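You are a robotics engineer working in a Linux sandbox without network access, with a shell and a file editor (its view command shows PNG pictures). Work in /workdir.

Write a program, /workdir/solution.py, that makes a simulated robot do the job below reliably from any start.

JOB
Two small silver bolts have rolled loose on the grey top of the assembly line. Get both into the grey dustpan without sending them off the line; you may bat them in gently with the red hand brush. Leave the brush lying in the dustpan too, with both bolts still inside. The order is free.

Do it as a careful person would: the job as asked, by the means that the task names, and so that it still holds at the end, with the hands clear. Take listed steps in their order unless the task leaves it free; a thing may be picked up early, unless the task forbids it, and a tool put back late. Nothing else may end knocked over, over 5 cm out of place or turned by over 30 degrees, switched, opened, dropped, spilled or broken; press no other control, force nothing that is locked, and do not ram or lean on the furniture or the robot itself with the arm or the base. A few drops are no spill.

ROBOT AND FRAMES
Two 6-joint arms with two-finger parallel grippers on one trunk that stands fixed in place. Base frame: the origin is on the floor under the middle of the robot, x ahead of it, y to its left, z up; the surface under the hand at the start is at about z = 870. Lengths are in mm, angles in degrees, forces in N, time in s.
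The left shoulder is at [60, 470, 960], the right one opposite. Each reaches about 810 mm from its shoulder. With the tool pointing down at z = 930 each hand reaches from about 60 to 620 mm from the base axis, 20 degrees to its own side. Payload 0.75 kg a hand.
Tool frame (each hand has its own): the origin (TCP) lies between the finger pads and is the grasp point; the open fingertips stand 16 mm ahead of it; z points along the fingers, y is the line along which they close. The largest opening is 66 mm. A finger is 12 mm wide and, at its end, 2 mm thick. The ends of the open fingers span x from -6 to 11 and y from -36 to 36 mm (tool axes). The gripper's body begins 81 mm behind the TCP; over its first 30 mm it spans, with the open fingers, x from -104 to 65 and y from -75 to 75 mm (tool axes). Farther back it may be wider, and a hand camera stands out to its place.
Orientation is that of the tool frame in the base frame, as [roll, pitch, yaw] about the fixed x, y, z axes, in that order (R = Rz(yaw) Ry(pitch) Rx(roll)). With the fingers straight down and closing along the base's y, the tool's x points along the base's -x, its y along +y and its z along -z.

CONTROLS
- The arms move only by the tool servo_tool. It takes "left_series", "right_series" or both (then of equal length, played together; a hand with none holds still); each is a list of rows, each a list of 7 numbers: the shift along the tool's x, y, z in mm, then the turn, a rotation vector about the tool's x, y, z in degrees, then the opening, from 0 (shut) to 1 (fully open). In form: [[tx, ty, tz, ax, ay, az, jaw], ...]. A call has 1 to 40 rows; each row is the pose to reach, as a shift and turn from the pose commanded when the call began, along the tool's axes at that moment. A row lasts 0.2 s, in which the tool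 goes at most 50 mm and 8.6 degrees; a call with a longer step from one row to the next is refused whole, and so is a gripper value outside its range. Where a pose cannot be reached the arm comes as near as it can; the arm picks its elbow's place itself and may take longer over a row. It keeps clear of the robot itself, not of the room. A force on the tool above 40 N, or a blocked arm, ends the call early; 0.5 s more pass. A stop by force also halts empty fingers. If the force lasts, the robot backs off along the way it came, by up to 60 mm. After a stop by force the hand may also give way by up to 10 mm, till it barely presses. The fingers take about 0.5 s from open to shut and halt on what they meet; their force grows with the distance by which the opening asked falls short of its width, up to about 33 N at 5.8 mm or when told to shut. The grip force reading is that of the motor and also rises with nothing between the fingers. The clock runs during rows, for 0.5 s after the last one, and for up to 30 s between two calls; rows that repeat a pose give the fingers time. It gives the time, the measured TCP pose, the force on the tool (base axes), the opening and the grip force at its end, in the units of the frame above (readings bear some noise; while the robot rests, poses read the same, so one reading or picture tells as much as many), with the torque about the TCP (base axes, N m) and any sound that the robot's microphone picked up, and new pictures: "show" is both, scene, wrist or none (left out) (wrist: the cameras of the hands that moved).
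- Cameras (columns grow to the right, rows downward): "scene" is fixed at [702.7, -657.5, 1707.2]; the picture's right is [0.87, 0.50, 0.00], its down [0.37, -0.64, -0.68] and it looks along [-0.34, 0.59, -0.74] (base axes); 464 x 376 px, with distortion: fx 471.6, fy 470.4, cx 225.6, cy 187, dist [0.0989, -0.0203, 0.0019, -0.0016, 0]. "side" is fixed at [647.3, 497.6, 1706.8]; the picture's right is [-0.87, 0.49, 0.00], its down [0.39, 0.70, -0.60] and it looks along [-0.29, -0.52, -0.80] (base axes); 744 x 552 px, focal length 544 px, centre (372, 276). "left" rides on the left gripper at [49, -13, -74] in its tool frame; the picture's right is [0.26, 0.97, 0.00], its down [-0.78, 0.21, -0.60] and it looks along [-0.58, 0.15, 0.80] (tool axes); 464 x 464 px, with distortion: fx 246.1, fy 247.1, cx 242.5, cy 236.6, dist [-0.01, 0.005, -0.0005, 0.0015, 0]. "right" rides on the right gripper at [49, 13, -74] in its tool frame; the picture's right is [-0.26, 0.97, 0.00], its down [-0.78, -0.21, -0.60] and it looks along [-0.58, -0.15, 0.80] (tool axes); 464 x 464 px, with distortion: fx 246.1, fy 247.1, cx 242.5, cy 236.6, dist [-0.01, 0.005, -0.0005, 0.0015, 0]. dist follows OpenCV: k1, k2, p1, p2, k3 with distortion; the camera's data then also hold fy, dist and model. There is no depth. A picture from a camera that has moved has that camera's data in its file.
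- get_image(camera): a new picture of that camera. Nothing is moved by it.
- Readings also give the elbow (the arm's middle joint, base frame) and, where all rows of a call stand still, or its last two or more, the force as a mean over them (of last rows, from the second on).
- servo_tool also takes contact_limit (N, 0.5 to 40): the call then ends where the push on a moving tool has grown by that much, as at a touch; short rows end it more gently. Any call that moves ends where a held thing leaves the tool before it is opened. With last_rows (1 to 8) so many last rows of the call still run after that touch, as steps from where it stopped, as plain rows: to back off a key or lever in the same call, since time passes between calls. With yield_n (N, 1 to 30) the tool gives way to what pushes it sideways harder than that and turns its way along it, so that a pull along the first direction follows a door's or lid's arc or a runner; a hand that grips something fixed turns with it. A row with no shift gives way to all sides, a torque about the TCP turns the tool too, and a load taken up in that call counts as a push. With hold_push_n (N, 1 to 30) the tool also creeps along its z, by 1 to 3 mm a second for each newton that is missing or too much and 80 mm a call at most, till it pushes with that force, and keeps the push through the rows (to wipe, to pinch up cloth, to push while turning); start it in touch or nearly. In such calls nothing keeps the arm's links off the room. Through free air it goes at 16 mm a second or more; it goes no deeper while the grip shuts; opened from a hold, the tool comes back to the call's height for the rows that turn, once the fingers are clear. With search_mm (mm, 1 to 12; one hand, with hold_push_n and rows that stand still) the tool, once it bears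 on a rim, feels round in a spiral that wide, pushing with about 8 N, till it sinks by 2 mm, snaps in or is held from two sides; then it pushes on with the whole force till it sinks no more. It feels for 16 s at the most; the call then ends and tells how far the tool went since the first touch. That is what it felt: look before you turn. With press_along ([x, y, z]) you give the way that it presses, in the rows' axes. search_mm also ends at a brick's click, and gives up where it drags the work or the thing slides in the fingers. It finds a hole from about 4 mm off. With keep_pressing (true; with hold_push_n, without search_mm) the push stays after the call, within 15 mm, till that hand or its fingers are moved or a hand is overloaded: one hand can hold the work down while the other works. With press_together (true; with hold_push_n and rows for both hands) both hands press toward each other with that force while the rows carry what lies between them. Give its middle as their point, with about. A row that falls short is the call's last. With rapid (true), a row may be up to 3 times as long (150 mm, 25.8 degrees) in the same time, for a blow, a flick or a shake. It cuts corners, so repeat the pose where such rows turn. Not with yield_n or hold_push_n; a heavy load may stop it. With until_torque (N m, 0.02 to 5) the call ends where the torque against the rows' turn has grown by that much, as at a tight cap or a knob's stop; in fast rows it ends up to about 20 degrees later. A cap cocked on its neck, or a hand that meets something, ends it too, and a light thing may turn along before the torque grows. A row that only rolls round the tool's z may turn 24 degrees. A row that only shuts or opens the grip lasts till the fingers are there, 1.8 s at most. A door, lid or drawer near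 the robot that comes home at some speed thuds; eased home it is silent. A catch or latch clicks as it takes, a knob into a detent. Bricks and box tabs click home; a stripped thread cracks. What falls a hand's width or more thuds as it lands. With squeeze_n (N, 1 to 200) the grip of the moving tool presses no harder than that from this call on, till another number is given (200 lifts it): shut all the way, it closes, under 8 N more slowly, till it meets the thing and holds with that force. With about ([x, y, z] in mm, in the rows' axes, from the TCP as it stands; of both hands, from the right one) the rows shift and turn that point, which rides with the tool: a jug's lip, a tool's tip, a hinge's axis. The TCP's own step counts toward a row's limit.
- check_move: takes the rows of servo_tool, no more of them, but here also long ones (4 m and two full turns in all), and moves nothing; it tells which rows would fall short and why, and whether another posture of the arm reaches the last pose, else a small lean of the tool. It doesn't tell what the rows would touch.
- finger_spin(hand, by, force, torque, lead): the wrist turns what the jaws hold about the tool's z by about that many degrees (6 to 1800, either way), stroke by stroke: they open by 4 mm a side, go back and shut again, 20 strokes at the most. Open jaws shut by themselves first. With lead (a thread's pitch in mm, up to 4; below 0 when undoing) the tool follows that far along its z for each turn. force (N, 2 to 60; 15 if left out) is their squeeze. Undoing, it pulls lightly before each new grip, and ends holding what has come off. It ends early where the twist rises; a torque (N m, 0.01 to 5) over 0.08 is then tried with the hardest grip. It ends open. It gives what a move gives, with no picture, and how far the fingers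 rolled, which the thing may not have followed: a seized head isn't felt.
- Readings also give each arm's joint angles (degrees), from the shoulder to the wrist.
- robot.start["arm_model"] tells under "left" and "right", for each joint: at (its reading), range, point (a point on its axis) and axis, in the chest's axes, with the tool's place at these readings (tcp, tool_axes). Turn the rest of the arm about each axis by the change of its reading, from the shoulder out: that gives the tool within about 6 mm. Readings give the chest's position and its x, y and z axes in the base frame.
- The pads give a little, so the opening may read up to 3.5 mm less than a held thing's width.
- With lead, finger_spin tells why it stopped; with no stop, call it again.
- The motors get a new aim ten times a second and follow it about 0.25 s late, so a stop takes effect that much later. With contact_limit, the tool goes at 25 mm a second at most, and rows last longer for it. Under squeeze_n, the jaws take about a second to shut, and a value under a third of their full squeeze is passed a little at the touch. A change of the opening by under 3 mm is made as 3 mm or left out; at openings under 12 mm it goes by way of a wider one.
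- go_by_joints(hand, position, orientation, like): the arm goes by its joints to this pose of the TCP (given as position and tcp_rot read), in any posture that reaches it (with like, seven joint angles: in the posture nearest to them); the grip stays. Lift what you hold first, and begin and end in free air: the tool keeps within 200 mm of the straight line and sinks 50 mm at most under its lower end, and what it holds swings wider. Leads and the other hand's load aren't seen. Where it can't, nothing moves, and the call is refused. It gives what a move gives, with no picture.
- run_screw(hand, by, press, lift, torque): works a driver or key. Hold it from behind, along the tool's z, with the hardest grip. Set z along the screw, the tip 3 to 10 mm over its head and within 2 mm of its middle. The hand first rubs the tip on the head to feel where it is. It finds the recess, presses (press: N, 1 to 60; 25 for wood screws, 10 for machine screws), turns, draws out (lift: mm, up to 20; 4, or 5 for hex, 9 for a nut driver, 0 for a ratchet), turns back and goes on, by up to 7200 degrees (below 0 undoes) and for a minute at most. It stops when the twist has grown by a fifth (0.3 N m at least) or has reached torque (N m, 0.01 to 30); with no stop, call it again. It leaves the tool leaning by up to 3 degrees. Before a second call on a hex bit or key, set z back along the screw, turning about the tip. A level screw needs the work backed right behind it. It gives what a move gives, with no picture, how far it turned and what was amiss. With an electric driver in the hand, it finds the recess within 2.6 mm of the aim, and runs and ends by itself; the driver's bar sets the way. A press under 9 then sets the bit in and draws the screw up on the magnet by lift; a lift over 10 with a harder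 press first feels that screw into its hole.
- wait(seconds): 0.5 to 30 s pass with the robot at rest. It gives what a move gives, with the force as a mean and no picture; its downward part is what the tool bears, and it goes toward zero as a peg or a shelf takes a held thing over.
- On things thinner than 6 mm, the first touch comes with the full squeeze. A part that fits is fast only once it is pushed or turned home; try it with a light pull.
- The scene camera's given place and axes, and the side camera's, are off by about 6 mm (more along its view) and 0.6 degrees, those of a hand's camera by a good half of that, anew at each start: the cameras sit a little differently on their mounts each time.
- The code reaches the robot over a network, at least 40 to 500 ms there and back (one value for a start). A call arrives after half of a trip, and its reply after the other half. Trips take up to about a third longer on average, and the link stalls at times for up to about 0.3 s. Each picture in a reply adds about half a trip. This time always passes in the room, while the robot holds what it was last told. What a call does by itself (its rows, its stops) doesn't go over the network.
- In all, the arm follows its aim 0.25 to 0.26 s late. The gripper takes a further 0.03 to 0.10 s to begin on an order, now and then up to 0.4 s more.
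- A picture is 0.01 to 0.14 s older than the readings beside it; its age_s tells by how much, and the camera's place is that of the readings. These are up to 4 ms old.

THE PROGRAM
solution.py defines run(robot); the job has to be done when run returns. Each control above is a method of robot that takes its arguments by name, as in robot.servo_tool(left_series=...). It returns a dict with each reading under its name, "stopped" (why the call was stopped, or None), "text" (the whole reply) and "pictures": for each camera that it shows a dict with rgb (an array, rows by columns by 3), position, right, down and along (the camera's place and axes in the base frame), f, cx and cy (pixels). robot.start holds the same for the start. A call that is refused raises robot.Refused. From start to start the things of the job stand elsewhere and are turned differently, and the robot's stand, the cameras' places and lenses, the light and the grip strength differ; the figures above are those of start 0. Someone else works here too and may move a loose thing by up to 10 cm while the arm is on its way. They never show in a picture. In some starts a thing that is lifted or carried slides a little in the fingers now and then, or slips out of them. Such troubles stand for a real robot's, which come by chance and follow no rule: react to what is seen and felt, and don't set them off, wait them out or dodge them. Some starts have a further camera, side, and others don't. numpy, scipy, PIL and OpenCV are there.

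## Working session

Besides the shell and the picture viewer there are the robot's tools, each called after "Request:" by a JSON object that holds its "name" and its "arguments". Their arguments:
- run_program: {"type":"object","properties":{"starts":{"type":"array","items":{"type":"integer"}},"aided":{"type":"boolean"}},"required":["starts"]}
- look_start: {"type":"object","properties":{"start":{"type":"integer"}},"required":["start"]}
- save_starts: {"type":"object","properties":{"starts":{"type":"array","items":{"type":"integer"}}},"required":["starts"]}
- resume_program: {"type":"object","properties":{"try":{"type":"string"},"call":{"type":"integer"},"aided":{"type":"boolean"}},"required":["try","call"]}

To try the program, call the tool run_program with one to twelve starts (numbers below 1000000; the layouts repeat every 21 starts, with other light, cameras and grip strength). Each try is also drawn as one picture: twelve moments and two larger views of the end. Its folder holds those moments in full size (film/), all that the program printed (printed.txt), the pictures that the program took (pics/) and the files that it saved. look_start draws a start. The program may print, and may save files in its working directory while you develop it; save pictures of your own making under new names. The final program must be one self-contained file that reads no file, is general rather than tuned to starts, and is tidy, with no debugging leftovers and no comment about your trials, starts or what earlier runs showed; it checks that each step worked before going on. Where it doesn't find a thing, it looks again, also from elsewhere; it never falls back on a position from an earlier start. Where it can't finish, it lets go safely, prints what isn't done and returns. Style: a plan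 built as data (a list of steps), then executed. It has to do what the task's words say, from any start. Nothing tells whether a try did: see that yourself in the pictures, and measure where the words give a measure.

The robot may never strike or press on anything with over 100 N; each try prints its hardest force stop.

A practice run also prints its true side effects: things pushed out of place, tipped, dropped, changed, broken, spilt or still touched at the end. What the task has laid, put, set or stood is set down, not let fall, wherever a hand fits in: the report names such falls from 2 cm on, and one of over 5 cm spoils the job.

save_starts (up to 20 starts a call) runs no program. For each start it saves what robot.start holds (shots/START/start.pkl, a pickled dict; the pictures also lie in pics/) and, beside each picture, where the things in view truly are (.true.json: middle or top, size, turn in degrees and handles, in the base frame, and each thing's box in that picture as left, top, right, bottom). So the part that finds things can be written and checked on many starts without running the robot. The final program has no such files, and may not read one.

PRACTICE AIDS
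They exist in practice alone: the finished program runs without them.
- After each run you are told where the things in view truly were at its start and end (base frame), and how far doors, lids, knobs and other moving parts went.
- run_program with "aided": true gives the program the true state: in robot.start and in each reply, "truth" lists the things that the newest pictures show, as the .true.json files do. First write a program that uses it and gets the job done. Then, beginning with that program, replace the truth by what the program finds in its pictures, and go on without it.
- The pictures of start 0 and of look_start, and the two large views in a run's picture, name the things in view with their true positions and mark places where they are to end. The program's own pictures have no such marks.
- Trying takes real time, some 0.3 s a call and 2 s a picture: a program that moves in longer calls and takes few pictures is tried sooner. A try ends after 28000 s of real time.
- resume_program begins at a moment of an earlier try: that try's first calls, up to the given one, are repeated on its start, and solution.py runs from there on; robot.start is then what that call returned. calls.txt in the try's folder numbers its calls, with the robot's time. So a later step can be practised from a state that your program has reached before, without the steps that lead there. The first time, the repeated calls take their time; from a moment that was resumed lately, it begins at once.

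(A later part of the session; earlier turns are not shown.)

```bash
cd /workdir; cat src/d_pan.py src/e_things.py src/g_scene.py
```

```text
# ------------------------------------------------------ finding the dustpan

Sighting = namedtuple("Sighting", "pose score points pixels normals")
EDGE_DOUBT = 3.0        # in pixels; generous, as the points of one edge err together


def lip_guesses(view, count=4):
    """Poses of the pan at which its dark lip would lie between two light strips."""
    step = 5.0
    grid = top_grid(step)
    grey, shows = view.sample(view.grey, grid)
    shows = shows.astype(np.float32)
    x, y = np.meshgrid(*[np.arange(-32, 33) * step] * 2, indexing="ij")

    def mean_over(kernel, share):
        kernel = kernel.astype(np.float32) / kernel.sum()
        weight = cv2.filter2D(shows, -1, kernel, borderType=cv2.BORDER_CONSTANT)
        total = cv2.filter2D(grey * shows, -1, kernel, borderType=cv2.BORDER_CONSTANT)
        return np.where(weight > share, total / np.maximum(weight, share), np.nan)

    yaws = np.arange(0, 180, 7.5)
    scores = []
    for yaw in np.radians(yaws):
        u, v = x * np.cos(yaw) + y * np.sin(yaw), y * np.cos(yaw) - x * np.sin(yaw)
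        contrasts = []
        for middle in (-72, 0, 72):
            band = abs(v - middle) < 36
            lip = mean_over(band & (abs(u) < 14), 0.5)
            sides = [mean_over(band & (abs(u - offset) < 12), 0.3) for offset in (-44, 44)]
            contrasts.append(np.minimum(np.minimum(*sides) - lip, 0.6))
        lip = mean_over((abs(v) < 108) & (abs(u) < 14), 0.3)
        ends = [mean_over((abs(v - end) < 14) & (abs(u) < 20), 0.3) - lip for end in (-142, 142)]
        scores.append(np.nan_to_num(contrasts, nan=0.1).sum(0)
                      + 0.7 * np.nan_to_num(np.minimum(ends, 0.5), nan=0.2).sum(0))
    scores = np.array(scores)
    best = scores.max(0)
    guesses = []
    for _ in range(count):
        cell = np.unravel_index(best.argmax(), best.shape)
        if best[cell] < 0.9:
            break
        yaw = yaws[scores[:, cell[0], cell[1]].argmax()]
        guesses += [on_top(*grid[cell][:2], yaw + flip) @ shift(-(PAN_LIP + PAN_FRONT) / 2) for flip in (0, 180)]
        best[np.linalg.norm(grid - grid[cell], axis=-1) < 70] = 0
    return guesses


def pan_edges_in_sight(eye):
    """Which edge points the pan's own walls leave in sight from the eye (pan's frame)."""
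    points, rays = PAN_EDGE_POINTS, eye - PAN_EDGE_POINTS
    hidden = np.zeros(len(points), bool)
    for axis, wall in ((0, PAN_BACK), (1, -PAN_SIDE), (1, PAN_SIDE)):
        share = (wall - points[:, axis]) / np.where(abs(rays[:, axis]) < 1e-6, 1e-6, rays[:, axis])
        x, y, z = (points + share[:, None] * rays).T
        hidden |= ((share > 1e-3) & (share < 1) & (x > PAN_BACK - 1) & (abs(y) < PAN_SIDE + 1)
                   & (z < np.interp(x, PAN_WALL_X, PAN_WALL_Z, right=0) - 1))
    return ~hidden


def match_pan_edges(view, channels, pose, radius):
    """For the pan's edge points in sight, the nearest strong edges of the picture."""
    chosen = pan_edges_in_sight(carry(invert(pose), view.pose[:3, 3]))
    chosen &= view.sample(view.grey, carry(pose, PAN_EDGE_POINTS))[1]
    points = PAN_EDGE_POINTS[chosen]
    pixels = view.project(carry(pose, points))[0]
    along = view.project(carry(pose, points + 5 * PAN_EDGE_DIRECTIONS[chosen]))[0] - pixels
    normals = along[:, ::-1] * (-1, 1) / np.maximum(np.linalg.norm(along, axis=1, keepdims=True), 1e-6)
    offsets = np.arange(-radius - 1, radius + 1.1, 0.5)
    probes = (pixels[:, None, None] + normals[:, None, None] * offsets[:, None, None]
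              + along[:, None, None] * np.linspace(-1.2, 1.2, 5)[:, None])
    where = [probes[..., 1], probes[..., 0]]
    slopes = [np.gradient(ndimage.map_coordinates(channel, where, order=1, mode="nearest").mean(2), axis=1)
              for channel in channels]
    strength = np.where(PAN_EDGE_ON_LIP[chosen, None], np.maximum(slopes[0] - 0.01, 0), np.hypot(*slopes))
    strength *= ndimage.map_coordinates(view.clear.astype(np.uint8), where, order=0).min(2)
    strength = np.minimum(strength, 0.03 + 0.1 * strength)
    best = (strength * np.exp(-0.5 * (offsets / radius) ** 2)).argmax(1)
    found = strength[np.arange(len(points)), best] > 0.008
    return points, pixels + normals * offsets[best, None], normals, found


def edge_errors(view, pose, points, pixels, normals):
    return ((view.project(carry(pose, points))[0] - pixels) * normals).sum(1)


def fit_pan(view, guess):
    """Fit the pan's edges, allowing for an error in the camera's height and tilt."""
    channels = view.grey, 4 * cv2.GaussianBlur(view.green, (0, 0), 1.0)
    scale = min(view.scale(guess[:3, 3]), 1.0)
    spread = np.r_[40, 40, 12, view.doubt]

    def flat(x):
        return guess @ shift(x[0], x[1]) @ turn("z", x[2])

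    def seen(x):
        return view.erring(x[3:]) @ flat(x)

    def errors(x, matches, tolerance):
        misses = edge_errors(view, seen(x), *matches) / tolerance
        return np.r_[np.sign(misses) * np.sqrt(np.log1p(misses ** 2)) * min(tolerance / EDGE_DOUBT, 1), x / spread]

    x = np.zeros(6)
    for radius in np.maximum(np.array([20, 13, 8, 5, 3, 2]) * scale, 2):
        *matches, found = match_pan_edges(view, channels, seen(x), radius)
        if found.sum() < 20:
            return Sighting(guess, 0.0, *matches)
        matches = [values[found] for values in matches]
        x = least_squares(errors, x, args=(matches, radius / 4 + 0.3), max_nfev=6).x
    *matches, found = match_pan_edges(view, channels, seen(x), 4)
    good = found & (abs(edge_errors(view, seen(x), *matches)) < 1.5)
    return Sighting(flat(x), good.sum() / (len(good) + 15), *(values[good] for values in matches))


def find_pan(view, expected=None):
    """The best sighting of the dustpan, or None; less is asked of one that bears out the expected pose."""
    best, best_merit = None, 0.0

    def merit(sighting):
        if expected is not None and alike(sighting.pose, expected, 12 + 7 * view.doubt[1]):
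            return sighting.score + 0.12
        strange = expected is not None and not alike(sighting.pose, expected, 180)
        return (sighting.score - 0.08 * strange) * (len(sighting.points) > 50 and view.steep(sighting.pose[:3, 3]))

    def guesses():
        if expected is not None:
            for x, y, yaw in (0, 0, 0), (20, 0, 4), (-20, 0, -4), (0, 20, -4), (0, -20, 4):
                yield expected @ shift(x, y) @ turn("z", yaw)
        lips = lip_guesses(view)
        yield from lips
        for y, x, lip in itertools.product((0, -35, 35, -70, 70), (0, -25, 25), lips[:4]):
            if (x or y) and best_merit < 0.64:
                yield lip @ shift(x, y)
        for size, (x, y) in itertools.product((25, 40, 12), ((0, 1), (0, -1), (1, 0), (-1, 0), (1, 1), (-1, -1))):
            if best:
                yield best.pose @ shift(size * x, size * y)

    for guess in guesses():
        sighting = fit_pan(view, guess)
        if merit(sighting) > best_merit:
            best, best_merit = sighting, merit(sighting)
            if best.score > 0.75:
                break
    return best if best_merit > 0.64 else None


# ------------------------------------------ finding the brush and the bolts

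def red_evidence(view):
    return np.clip(4 * (view.red - 0.35), -1, 1) * view.clear


def bristles_in_front(view, pose):
    return carry(invert(pose), view.pose[:3, 3])[2] < BRISTLE_LENGTH


def brush_match(view, pose):
    """The share of the red parts' silhouette and of the red near it that the two have in common."""
    clear = view.clear & ~view.silhouette(BRISTLES, pose) if bristles_in_front(view, pose) else view.clear
    red, shape = (red_evidence(view) > 0) & clear, view.silhouette(BRUSH_RED, pose) & clear
    near = view.silhouette(BRUSH_RED, pose, int(25 * view.scale(pose[:3, 3])))
    return (red & shape).sum() / (((red & near) | shape).sum() + 50)


def brush_share(view, pose):
    """How much of the brush's length the picture shows."""
    return view.sample(view.grey, carry(pose, [(x, 0, BRUSH_AXIS) for x in range(-140, 141, 10)]))[1].mean()


def fit_brush(view, guess, steps, frame=None, rounds=2):
    """Move the brush till it best covers its colours; give that cover and the pose.

    The steps are those of a shift and a turn in the frame, and zero for what is to stay.
    """
    red, steps = red_evidence(view), np.array(steps, float)
    straw = np.minimum(np.clip(12 * (view.straw - 0.13), -0.5, 1) * view.clear, -red) / 2
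    layers = [(BRISTLES, straw), (BRUSH_RED, red)]
    if bristles_in_front(view, guess):      # the red shows between them
        layers = [(BRUSH_RED, red), (BRISTLES, np.maximum(straw, 0.8 * red))]
    if frame is None:
        frame = shift(*carry(guess, (0, 0, BRUSH_AXIS))) @ turn("z", yaw_of(guess))
    local = invert(frame) @ guess

    def pose_at(x):
        change = np.zeros(6)
        change[steps > 0] = x
        return frame @ nudge(change) @ local

    x, score = climb(lambda x: view.cover(layers, pose_at(x)), steps[steps > 0], rounds)
    return score, pose_at(x)


def find_brush(view):
    """The pose of the brush in a picture, or None."""
    grid = top_grid(5.0) + (0, 0, 40)
    red, shows = view.sample(red_evidence(view), grid)
    red = (red > 0) & shows & view.steep(grid)
    labels, count = ndimage.label(ndimage.binary_dilation(red, iterations=4))
    sizes = ndimage.sum(red, labels, range(count + 1))
    if sizes.max() < 80:
        return None
    middle, yaw, _ = outline_of(grid[red & (labels == sizes.argmax())])
    pixel = view.project(middle[None])[0]
    fits = []
    for rest, flip in itertools.product(BRUSH_RESTS, (0, 180)):
        x, y, _ = view.ground(pixel, carry(rest, (0, 0, BRUSH_AXIS))[2])[0]
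        fits.append(fit_brush(view, on_top(x, y, yaw + flip) @ rest, (30, 8, 0, 0, 0, 4)))
    fits.sort(key=lambda fit: -fit[0])
    score, pose = fits[0]
    if brush_match(view, pose) < 0.87:
        slanted = [fit_brush(view, guess, (8, 8, 12, 15, 8, 3)) for _, guess in fits[:3]]
        pose = max(slanted + [(1.08 * score, pose)], key=lambda fit: fit[0])[1]
    return pose if brush_match(view, pose) > 0.7 else None


def outline_of(points, smear=(0.0, 0.0)):
    """Middle, direction, width and length of a level patch that a slanting view has smeared by that vector."""
    spread = np.cov(points[:, :2].T)
    along = np.linalg.eigh(spread - np.outer(smear, smear) / 12)[1][:, 1]
    return points.mean(0), np.degrees(np.arctan2(along[1], along[0])), np.sqrt(12 * np.linalg.eigvalsh(spread))


class BoltMap:
    """A picture seen from above. Bolts show in it as short bars of sharp contrast with quiet ground round them."""
    STEP = 1.5
    GRID = top_grid(STEP) + (0, 0, 5)

    def __init__(self, view, hidden, allowed):
        """Hidden is the part of the picture that other things cover; allowed tells where a bolt may lie."""
        self.eye = view.pose[:3, 3]
        self.grey, shows = view.sample(view.grey, self.GRID)
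        shows &= (view.sample(hidden, self.GRID)[0] < 0.01) & view.steep(self.GRID) & allowed(self.GRID)
        self.shows = ndimage.binary_erosion(shows, iterations=2)
        self.slope = np.hypot(*np.gradient(cv2.GaussianBlur(self.grey, (0, 0), 0.6), self.STEP))
        grain = np.median(self.slope[self.shows]) if self.shows.any() else 0.0
        self.sharp = self.shows & (self.slope > max(0.025, 5 * grain))
        self.unexplained = self.sharp & (self.slope > 0.042)

    def bolts(self):
        labels = ndimage.label(ndimage.binary_closing(self.sharp, iterations=2))[0]
        bolts = []
        for index, window in enumerate(ndimage.find_objects(labels), 1):
            window = tuple(slice(max(part.start - 12, 0), part.stop + 12) for part in window)
            patch = ndimage.binary_fill_holes(labels[window] == index)
            if not 350 < patch.sum() * self.STEP ** 2 < 1600:
                continue
            ray = self.GRID[window][patch].mean(0) - self.eye
            smear = (13 + 0.02 * np.linalg.norm(ray)) * ray[:2] / ray[2]
            middle, yaw, (width, length) = outline_of(self.GRID[window][patch], smear)
            distance, shows = ndimage.distance_transform_edt(~patch), self.shows[window]
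            border, ground = (distance > 0) & (distance < 2.1), (distance > 2) & (distance < 12) & shows
            if (26 < length < 62 and width > 11 and shows[border].mean() > 0.7
                    and np.percentile(self.slope[window][patch], 90) > 0.042
                    and self.sharp[window][ground].mean() < 0.2
                    and np.median(self.grey[window][ground]) > np.median(self.grey[self.shows]) - 0.7):
                bolts.append(on_top(*middle[:2], yaw))
                self.unexplained[window] &= ~patch
        return bolts

    def verdict(self, bolt):
        """On a bolt that was not made out: 1 if something glints at its place, -1 if that is bare, else 0."""
        near = np.linalg.norm(self.GRID[..., :2] - bolt[:2, 3], axis=-1) < 26
        area = self.unexplained[near].sum() * self.STEP ** 2
        if area > 130:
            return 1
        in_sight = self.shows[near].mean() > 0.9 and np.linalg.norm(bolt[:3, 3] - self.eye) < 350
        return -1 if in_sight and area < 70 else 0


# --------------------------------------------------------------- the scene

CELL = 3.0
MAP = top_grid(CELL)
CLUTTER_HEIGHT = 100.0


def cells_of(points):
    """The indices of the map's cells that lie under the points."""
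    cells = np.round((points - MAP[0, 0])[:, :2] / CELL).astype(int)
    return tuple(np.clip(cells, 0, np.subtract(MAP.shape[:2], 1)).T)


class Scene:
    """What is known of the line and of the things on it."""

    def __init__(self):
        self.pan = None
        self.brush = None
        self.bolts = []
        self.shown = []                         # the bolts that the last picture bore out
        self.bare_votes = np.zeros(MAP.shape[:2])
        self.other_votes = np.zeros(MAP.shape[:2])
        self.near, self.far = 200.0, 720.0      # the line's edges

    def on_line(self, points):
        return (points[..., 0] > self.near) & (points[..., 0] < self.far)

    def seen_bare(self, points):
        return (self.bare_votes > self.other_votes)[cells_of(points)]

    def in_pan(self, points, margin=0.0):
        """Whether each point lies over the pan's floor."""
        x, y, _ = carry(invert(self.pan), points).T
        return (x > PAN_BACK + margin) & (x < PAN_LIP - margin) & (abs(y) < PAN_SIDE - margin)

    def stowed_bolts(self):
        return [bolt for bolt in self.bolts if self.in_pan(bolt[:3, 3])]

    def loose_bolts(self):
        return [bolt for bolt in self.bolts if not self.in_pan(bolt[:3, 3])]

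    def brush_stowed(self):
        if self.brush is None:
            return False
        middle, balance = carry(self.brush, [(x, 0, BRUSH_AXIS) for x in (0, BRUSH_BALANCE)])
        return self.in_pan(middle, 5) and self.in_pan(balance, 5) and balance[2] < TOP + BRUSH_AXIS + 20

    def move_pan(self, pose):
        """The pan has been seen at this pose; what lies in it is expected to have gone along."""
        change = pose @ invert(self.pan)
        self.bolts = self.loose_bolts() + [change @ bolt for bolt in self.stowed_bolts()]
        self.pan = pose

    def study(self, view):
        """Take in the line and the bolts from a picture; pan and brush are taken as known."""
        lip_lines = [box((x,), (-PAN_SIDE, PAN_SIDE), (0, 5)) for x in (PAN_LIP, PAN_FRONT)]
        hidden = view.silhouette(PAN_WALLS + lip_lines, self.pan, 4)
        if self.brush is not None:
            hidden |= view.silhouette(BRUSH_PARTS, self.brush, 5)
        self.map_top(view, hidden | view.silhouette([PAN_BASE], self.pan, 4))
        bolt_map = BoltMap(view, hidden, self.on_line)
        found = bolt_map.bolts()
        others = self.bolts
        for bolt in found:
            match = min(others, key=functools.partial(apart, bolt), default=None)
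            others = [other for other in others if other is not match or apart(other, bolt) > 22]
        verdicts = [bolt_map.verdict(other) * all(apart(other, bolt) > 22 for bolt in found) for other in others]
        self.bolts = found + [other for other, verdict in zip(others, verdicts) if verdict >= 0]
        self.shown = found + [other for other, verdict in zip(others, verdicts) if verdict > 0]

    def forget(self, bolt):
        self.bolts = [other for other in self.bolts if other is not bolt]

    def shows_stowed(self, count):
        """Whether the last picture showed so many bolts in the pan; if it did, no others are believed to be there."""
        shown = [bolt for bolt in self.shown if self.in_pan(bolt[:3, 3])]
        if len(shown) >= count:
            self.bolts = self.loose_bolts() + shown
        return len(shown) >= count

    def map_top(self, view, hidden):
        """Vote on where the bare top lies, and place the line's edges by the votes."""
        grey, shows = view.sample(view.grey, MAP)
        green = view.sample(cv2.GaussianBlur(view.green, (0, 0), 2.0), MAP)[0]
        shows &= (view.sample(hidden, MAP)[0] < 0.01) & view.steep(MAP)
        sure = shows & (abs(MAP[..., 0] - self.pan[0, 3]) < 130)
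        if sure.sum() < 1500:
            return
        bare = (abs(grey - np.median(grey[sure])) < 0.45) & (abs(green - np.median(green[sure])) < 0.022)
        self.bare_votes += shows & bare
        self.other_votes += shows & ~bare
        profile = self.bare_votes.sum(1) - 0.7 * self.other_votes.sum(1)
        rows, middle = MAP[:, 0, 0], int((self.pan[0, 3] - MAP[0, 0, 0]) / CELL)
        self.far = rows[middle + np.cumsum(profile[middle:]).argmax()]
        self.near = rows[middle - np.cumsum(profile[middle::-1]).argmax()]


class Room:
    """The heights of what stands on the line, to keep the hands clear of it."""

    def __init__(self, scene, brush=True, without_bolt=None):
        clutter = (scene.other_votes > 2 * scene.bare_votes) & scene.on_line(MAP)
        for pose, middle, half in ((scene.pan, -42, (215, 160)), (scene.brush, 0, (180, 65))):
            if pose is not None:
                local = carry(invert(on_top(*pose[:2, 3], yaw_of(pose)) @ shift(middle)), MAP)
                clutter &= (abs(local[..., :2]) > half).any(-1)
        self.heights = CLUTTER_HEIGHT * ndimage.binary_opening(clutter, np.ones((15, 15))).astype(np.float32)
        self.heights[MAP[..., 0] > scene.far + 5] = 1000
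        self.widened = {}
        if scene.pan is not None:
            self.add(PAN_WALLS, scene.pan)
        if brush and scene.brush is not None:
            self.add(BRUSH_PARTS, scene.brush)
        for bolt in scene.bolts:
            if bolt is not without_bolt:
                self.add(BOLT_PARTS, bolt)

    def add(self, parts, pose):
        for part in parts:
            corners = carry(pose, part)
            outline = cv2.convexHull(np.round((corners - MAP[0, 0])[:, 1::-1] / CELL * 16).astype(np.int32))
            layer = cv2.fillConvexPoly(np.zeros_like(self.heights), outline, corners[:, 2].max() - TOP, shift=4)
            self.heights = np.maximum(self.heights, layer)

    def clears(self, points, margin, grounded=0):
        """Whether the points keep the margin; the first so many may touch the top or the pan's floor."""
        if margin not in self.widened:
            size = 2 * int(margin / CELL) + 1
            self.widened[margin] = cv2.dilate(self.heights, cv2.getStructuringElement(cv2.MORPH_ELLIPSE, (size, size)))
        free = points[:, 2] - TOP - margin
        free[:grounded] = np.maximum(free[:grounded], 8.0)
        return (free >= self.widened[margin][cells_of(points)]).all()

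    def crowding(self, points, grounded):
        """A cost for the nearness of other things; infinite where the points would hit them."""
        cost = np.inf
        for margin, price in ((2, 60), (4, 35), (7, 15), (10, 6), (13, 0)):
            if not self.clears(points, margin, grounded):
                break
            cost = price
        return cost
```

```bash
cd /workdir; cat src/h_plans.py
```

```text
# ---------------------------------------------------------------- planning

BOLT_GRIP = np.array([3.2, 0.0, 12.0])      # where a bolt's middle lies between the pads
BRUSH_HOLDS = (-80, -64, -38, 20, 35, 50, 65, 80, 95, 110)
LEANS = (-30, -20, -10, 0, 8, 16, 24, 30, 35, 40, 44, 47, 50, 52)
BRUSH_DOTS = dots(BRUSH_PARTS)

# How to take the brush, where on the line to set it down for a better hold if at all, and its place in the pan.
BrushPlan = namedtuple("BrushPlan", "grasp stage place")


@functools.lru_cache(maxsize=None)
def hand_dots(sign, opening):
    """Points on a hand, those of the fingers first, and how many these are."""
    fingers = dots(finger_parts(opening), 5.0)
    return np.vstack([fingers, dots(body_parts(sign), 10.0)]), len(fingers)


def hand_crowding(room, arm, grasp):
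    points, fingers = hand_dots(arm.sign, round(grasp.opening / 2) * 2)
    return room.crowding(carry(grasp.pose, points), fingers)


def cheapest(options, surcharge):
    """Of (cost, item) pairs, the one whose cost is least with its surcharge; (inf, None) if none will do."""
    best = np.inf, None
    for cost, item in sorted(options, key=lambda option: option[0]):
        if cost >= best[0]:
            break
        total = cost + surcharge(item)
        if total < best[0]:
            best = total, item
    return best


def within_reach(arm, options):
    if not options:
        return []
    poses = np.array([grasp.pose for _, grasp in options])
    reached, joints = arm.reaches(poses), arm.joints_for(poses)
    strain = (0.1 * abs(joints[:, 3]) + 0.06 * abs(joints[:, 5]) + 0.05 * abs(joints[:, 5] - arm.joints[5])
              + np.interp(joints[:, 2], (29, 38, 47), (27, 5, 0)) + np.maximum(joints[:, 4] - 105, 0))
    for pose in arm.shunned:
        differences = invert(pose) @ poses
        similar = np.trace(differences[:, :3, :3], axis1=1, axis2=2) > 1 + 2 * np.cos(np.radians(15))
        strain += 15 * (similar & (np.linalg.norm(differences[:, :3, 3], axis=1) < 150))
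    return [(cost + extra, grasp) for (cost, grasp), extra, fine in zip(options, strain, reached) if fine]


def standing(hand, x, y, height, points):
    """The hand with its bolt grip over (x, y) and the lowest of the points at that height."""
    grip = carry(hand, BOLT_GRIP)
    return shift(x - grip[0], y - grip[1], TOP + height - carry(hand, points)[:, 2].min()) @ hand


def plan_bolt_grasp(scene, arm, bolt):
    """Across the shank if that can be done, else end to end or askew."""
    floor = PAN_FLOOR if abs(carry(invert(scene.pan), bolt[:3, 3]) - (23, 0, 0)).max() < 110 else 0.0
    options = []
    for angle, lean, roll, spare in itertools.product(np.arange(0, 360, 7.5), LEANS, (-7, 0, 7), (24, 14)):
        skew = abs(wrap(angle, 180))
        opening = 32 * np.sin(np.radians(skew)) + 13 * np.cos(np.radians(skew)) + spare
        hand = hand_turn(yaw_of(bolt) + angle, lean, roll)
        pose = standing(hand, *bolt[:2, 3], floor, finger_parts(opening)[roll > 0])
        cost = np.interp(skew, (0, 15, 30, 60, 78, 90), (0, 3, 18, 75, 45, 35))
        options.append((cost + 0.3 * abs(lean) + 2 * abs(roll) + 1.5 * (24 - spare), Grasp(pose, opening)))
    room = Room(scene, without_bolt=bolt)
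    return cheapest(within_reach(arm, options), lambda grasp: hand_crowding(room, arm, grasp))


def plan_bolt_release(scene, arm, brush_place):
    """Deep in the pan, away from the other bolt and from where the brush is to go."""
    room = Room(scene)
    keep_off = [(bolt[:3, 3], 42) for bolt in scene.stowed_bolts()]
    if brush_place is not None:
        keep_off += [(point, 52) for point in carry(brush_place, [(x, 0, 0) for x in range(0, 131, 10)])]
    lowest = np.vstack([FINGERTIP, carry(arm.load.held, BOLT_PARTS[0])])
    level = np.degrees(np.arctan2(-arm.load.grasp.pose[2, 0], -arm.load.grasp.pose[2, 2]))
    options = []
    for x, y in itertools.product(range(-60, 51, 10), range(-90, 91, 10)):
        spot = carry(scene.pan, (x, y, 0))
        lack = max([0] + [distance - np.linalg.norm((spot - other)[:2]) for other, distance in keep_off])
        spot_cost = 2 * lack + 0.1 * abs(x + 50) + 0.8 * max(x - 15, 0)
        for heading, lean in itertools.product(range(-90, 91, 15), LEANS[3:]):
            pose = standing(hand_turn(arm.bearing(spot) + heading, lean), *spot[:2], PAN_FLOOR + 2, lowest)
            options += [(spot_cost + 0.1 * lean + 0.35 * abs(lean - level) + price,
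                         Grasp(shift(z=drop) @ pose, min(arm.width + 16, OPEN)))
                        for drop, price in ((0, 0), (8, 20), (15, 60), (32, 200))]
    return cheapest(within_reach(arm, options), lambda grasp: hand_crowding(room, arm, grasp))


def brush_grasps(brush):
    """Across the head of an upright brush, or across the handle of any.

    A rolled hand would tip an upright brush. One that is held by its handle may droop till that meets the hand's body.
    """
    options, upright = [], rest_of(brush) is BRUSH_RESTS[0]
    twists = [(skew, 0) for skew in (0, -7, 7, -14, 14, -21, 21)] + [(0, roll) for roll in (-30, -20, -10, 10, 20, 30)]
    for x, flip, lean, (skew, roll) in itertools.product(BRUSH_HOLDS, (0, 180), LEANS, twists):
        if x > 0 and (roll or not upright):
            continue
        point = carry(brush, (x, 0, 56 if x > 0 else 61.7 - x / 21))
        hand = hand_turn(yaw_of(brush) + flip + skew, lean, roll)
        pose = shift(*(point - carry(hand, (2, 0, 0)))) @ hand
        pose[2, 3] += max(TOP + PAN_FLOOR + 2 - carry(pose, np.vstack(finger_parts(OPEN)))[:, 2].min(), 0)
        if np.linalg.norm(pose[:3, 3] - point) < (9 if x > 0 else 18):
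            play = np.interp(x, (-80, -64, -38), (110, 65, 38)) - (-lean if flip else lean) if x < 0 else 0
            cost = np.interp(x, (-80, BRUSH_BALANCE, 65, 80, 95, 110), (70, 0, 20, 45, 80, 150))
            cost += 0.25 * abs(lean) + (7 if upright else 0.8) * abs(roll) + 2 * abs(skew) + 1.5 * max(play - 20, 0)
            options.append((cost, Grasp(pose, OPEN if x > 0 else 54.0)))
    return options


def gripped(hand, brush):
    """The brush's pose in the hand, once the shutting fingers have turned it square to themselves."""
    skew = wrap(yaw_of(hand @ turn("z", 90)) - yaw_of(brush) + 90, 180)
    return invert(hand) @ shift(*hand[:3, 3]) @ turn("z", skew) @ shift(*-hand[:3, 3]) @ brush


def likely_droop(hand, brush):
    """The turn about the fingers' closing line by which the brush may come to hang from this hold."""
    lever = np.cross(carry(brush, (BRUSH_BALANCE, 0, BRUSH_AXIS)) - hand[:3, 3], (0, 0, -1)) @ hand[:3, 1]
    return np.sign(lever) * np.interp(abs(lever), (25, 70), (0, 18))


def brush_places(scene, room, rest):
    """Costs and poses of the brush in the pan: its head on the floor, its middle near the pan's.

    The handle of a brush that is not upright may lie on a wall.
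    """
    head, handle = dots(BRISTLES + BRUSH_HEAD), dots(BRUSH_HANDLE)
    foot, places = np.vstack(BRISTLES + BRUSH_HEAD), []
    slants = [(slant, shift(140) @ turn("y", slant) @ shift(-140) @ rest)
              for slant in ((0,) if rest is BRUSH_RESTS[0] else (0, 6, 11, 15, 19))]
    for yaw, x, y in itertools.product(range(0, 360, 12), range(-48, 61, 12), range(-72, 73, 12)):
        spot = scene.pan @ shift(x, y, PAN_FLOOR) @ turn("z", yaw)
        if not scene.in_pan(carry(spot @ rest, foot)).all():
            continue
        end = np.array([x - 23, y]) - 142 * turn("z", yaw)[:2, 0]
        cost = 0.3 * np.hypot(x, y) + 0.6 * max(x - 30, 0) + 0.2 * max((abs(end) - (107, PAN_SIDE)).max(), 0)
        for slant, lying in slants:
            if room.clears(carry(spot @ lying, handle), 2, len(handle)):
                points = carry(spot @ lying, head)
                cost += slant + room.crowding(points, len(head)) + 10 * (not room.clears(points, 20, len(head)))
                cost += sum(1.5 * max(30 - np.linalg.norm((points - bolt[:3, 3])[:, :2], axis=1).min(), 0)
                            for bolt in scene.bolts)
                places += [(cost, spot @ lying)] if cost < np.inf else []
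                break
    return places


def brush_stages(scene, room, arm, hold, rest):
    """Costs and poses of the brush on the bare line at which it is easy to take with this hold."""
    xs, ys = np.arange(scene.near + 90, scene.far - 90, 30), -arm.sign * np.arange(100, 420, 30)
    options = [(0.04 * apart(spot, scene.brush) + 0.08 * abs(wrap(yaw_of(spot) - yaw_of(scene.brush))),
                hold._replace(pose=spot @ shift(z=-TOP) @ hold.pose))
               for spot in itertools.starmap(on_top, itertools.product(xs, ys, range(0, 360, 15)))]
    stages = []
    for cost, grasp in within_reach(arm, options):
        stage = grasp.pose @ invert(hold.pose) @ shift(z=TOP) @ rest
        points = carry(stage, BRUSH_DOTS)
        if (cost < 45 and scene.seen_bare(points).mean() > 0.6 and scene.on_line(points - (20, 0, 0)).all()
                and room.clears(points, 25, len(points)) and hand_crowding(room, arm, grasp) == 0):
            stages.append((cost, stage))
    return stages


def rest_of(brush):
    """The way of lying on a level floor that is nearest to the brush's present one."""
    return max(BRUSH_RESTS, key=lambda rest: rest[2, :3] @ brush[2, :3])


def plan_brush_release(room, arm, places, held, opening):
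    """The best pose of a hand that holds the brush like this, to leave it at one of the places."""
    options = [(cost + 15 * (1 + pose[2, 2]), Grasp(pose, opening))
               for cost, pose in ((cost, place @ invert(held)) for cost, place in places)]
    return cheapest(within_reach(arm, options), lambda grasp: hand_crowding(room, arm, grasp))


def plan_carry(scene, arm, places):
    """The cheapest grasp of the brush from which it can be laid at one of the places: cost, grasp and place."""
    room, beside = Room(scene, brush=False), Room(scene)

    def release_for(grasp):
        return plan_brush_release(room, arm, places, gripped(grasp.pose, scene.brush), grasp.opening)

    def surcharge(grasp):
        points, fingers = hand_dots(arm.sign, OPEN)
        crowding = hand_crowding(room, arm, grasp) + beside.crowding(carry(grasp.pose, points[fingers:]), 0) / 2
        turned = grasp.pose @ gripped(grasp.pose, scene.brush)
        if not alike(turned, scene.brush, 10):
            crowding += room.crowding(carry(turned, BRUSH_DOTS), len(BRUSH_DOTS))
        return crowding if crowding == np.inf else crowding + release_for(grasp)[0]

    cost, grasp = cheapest(within_reach(arm, brush_grasps(scene.brush)), surcharge)
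    return cost, grasp, grasp and release_for(grasp)[1].pose @ gripped(grasp.pose, scene.brush)


def plan_brush(scene, arm):
    """Straight into the pan, unless a much better hold can be had by setting the brush down elsewhere first."""
    room, rest = Room(scene, brush=False), rest_of(scene.brush)
    places, lying = brush_places(scene, room, rest), shift(z=TOP) @ rest

    def release_cost(hold):
        return plan_brush_release(room, arm, places, gripped(hold.pose, lying), hold.opening)[0]

    cost, grasp, place = plan_carry(scene, arm, places)
    hold = cost > 125 and cheapest(brush_grasps(lying), release_cost)[1]
    if hold:
        later = copy.copy(scene)
        _, first, later.brush = plan_carry(scene, arm, brush_stages(scene, room, arm, hold, rest))
        if first:
            later_cost, _, later_place = plan_carry(later, arm, places)
            if later_cost + 35 < cost:
                return BrushPlan(first, later.brush, later_place)
    return BrushPlan(grasp, None, place)
```

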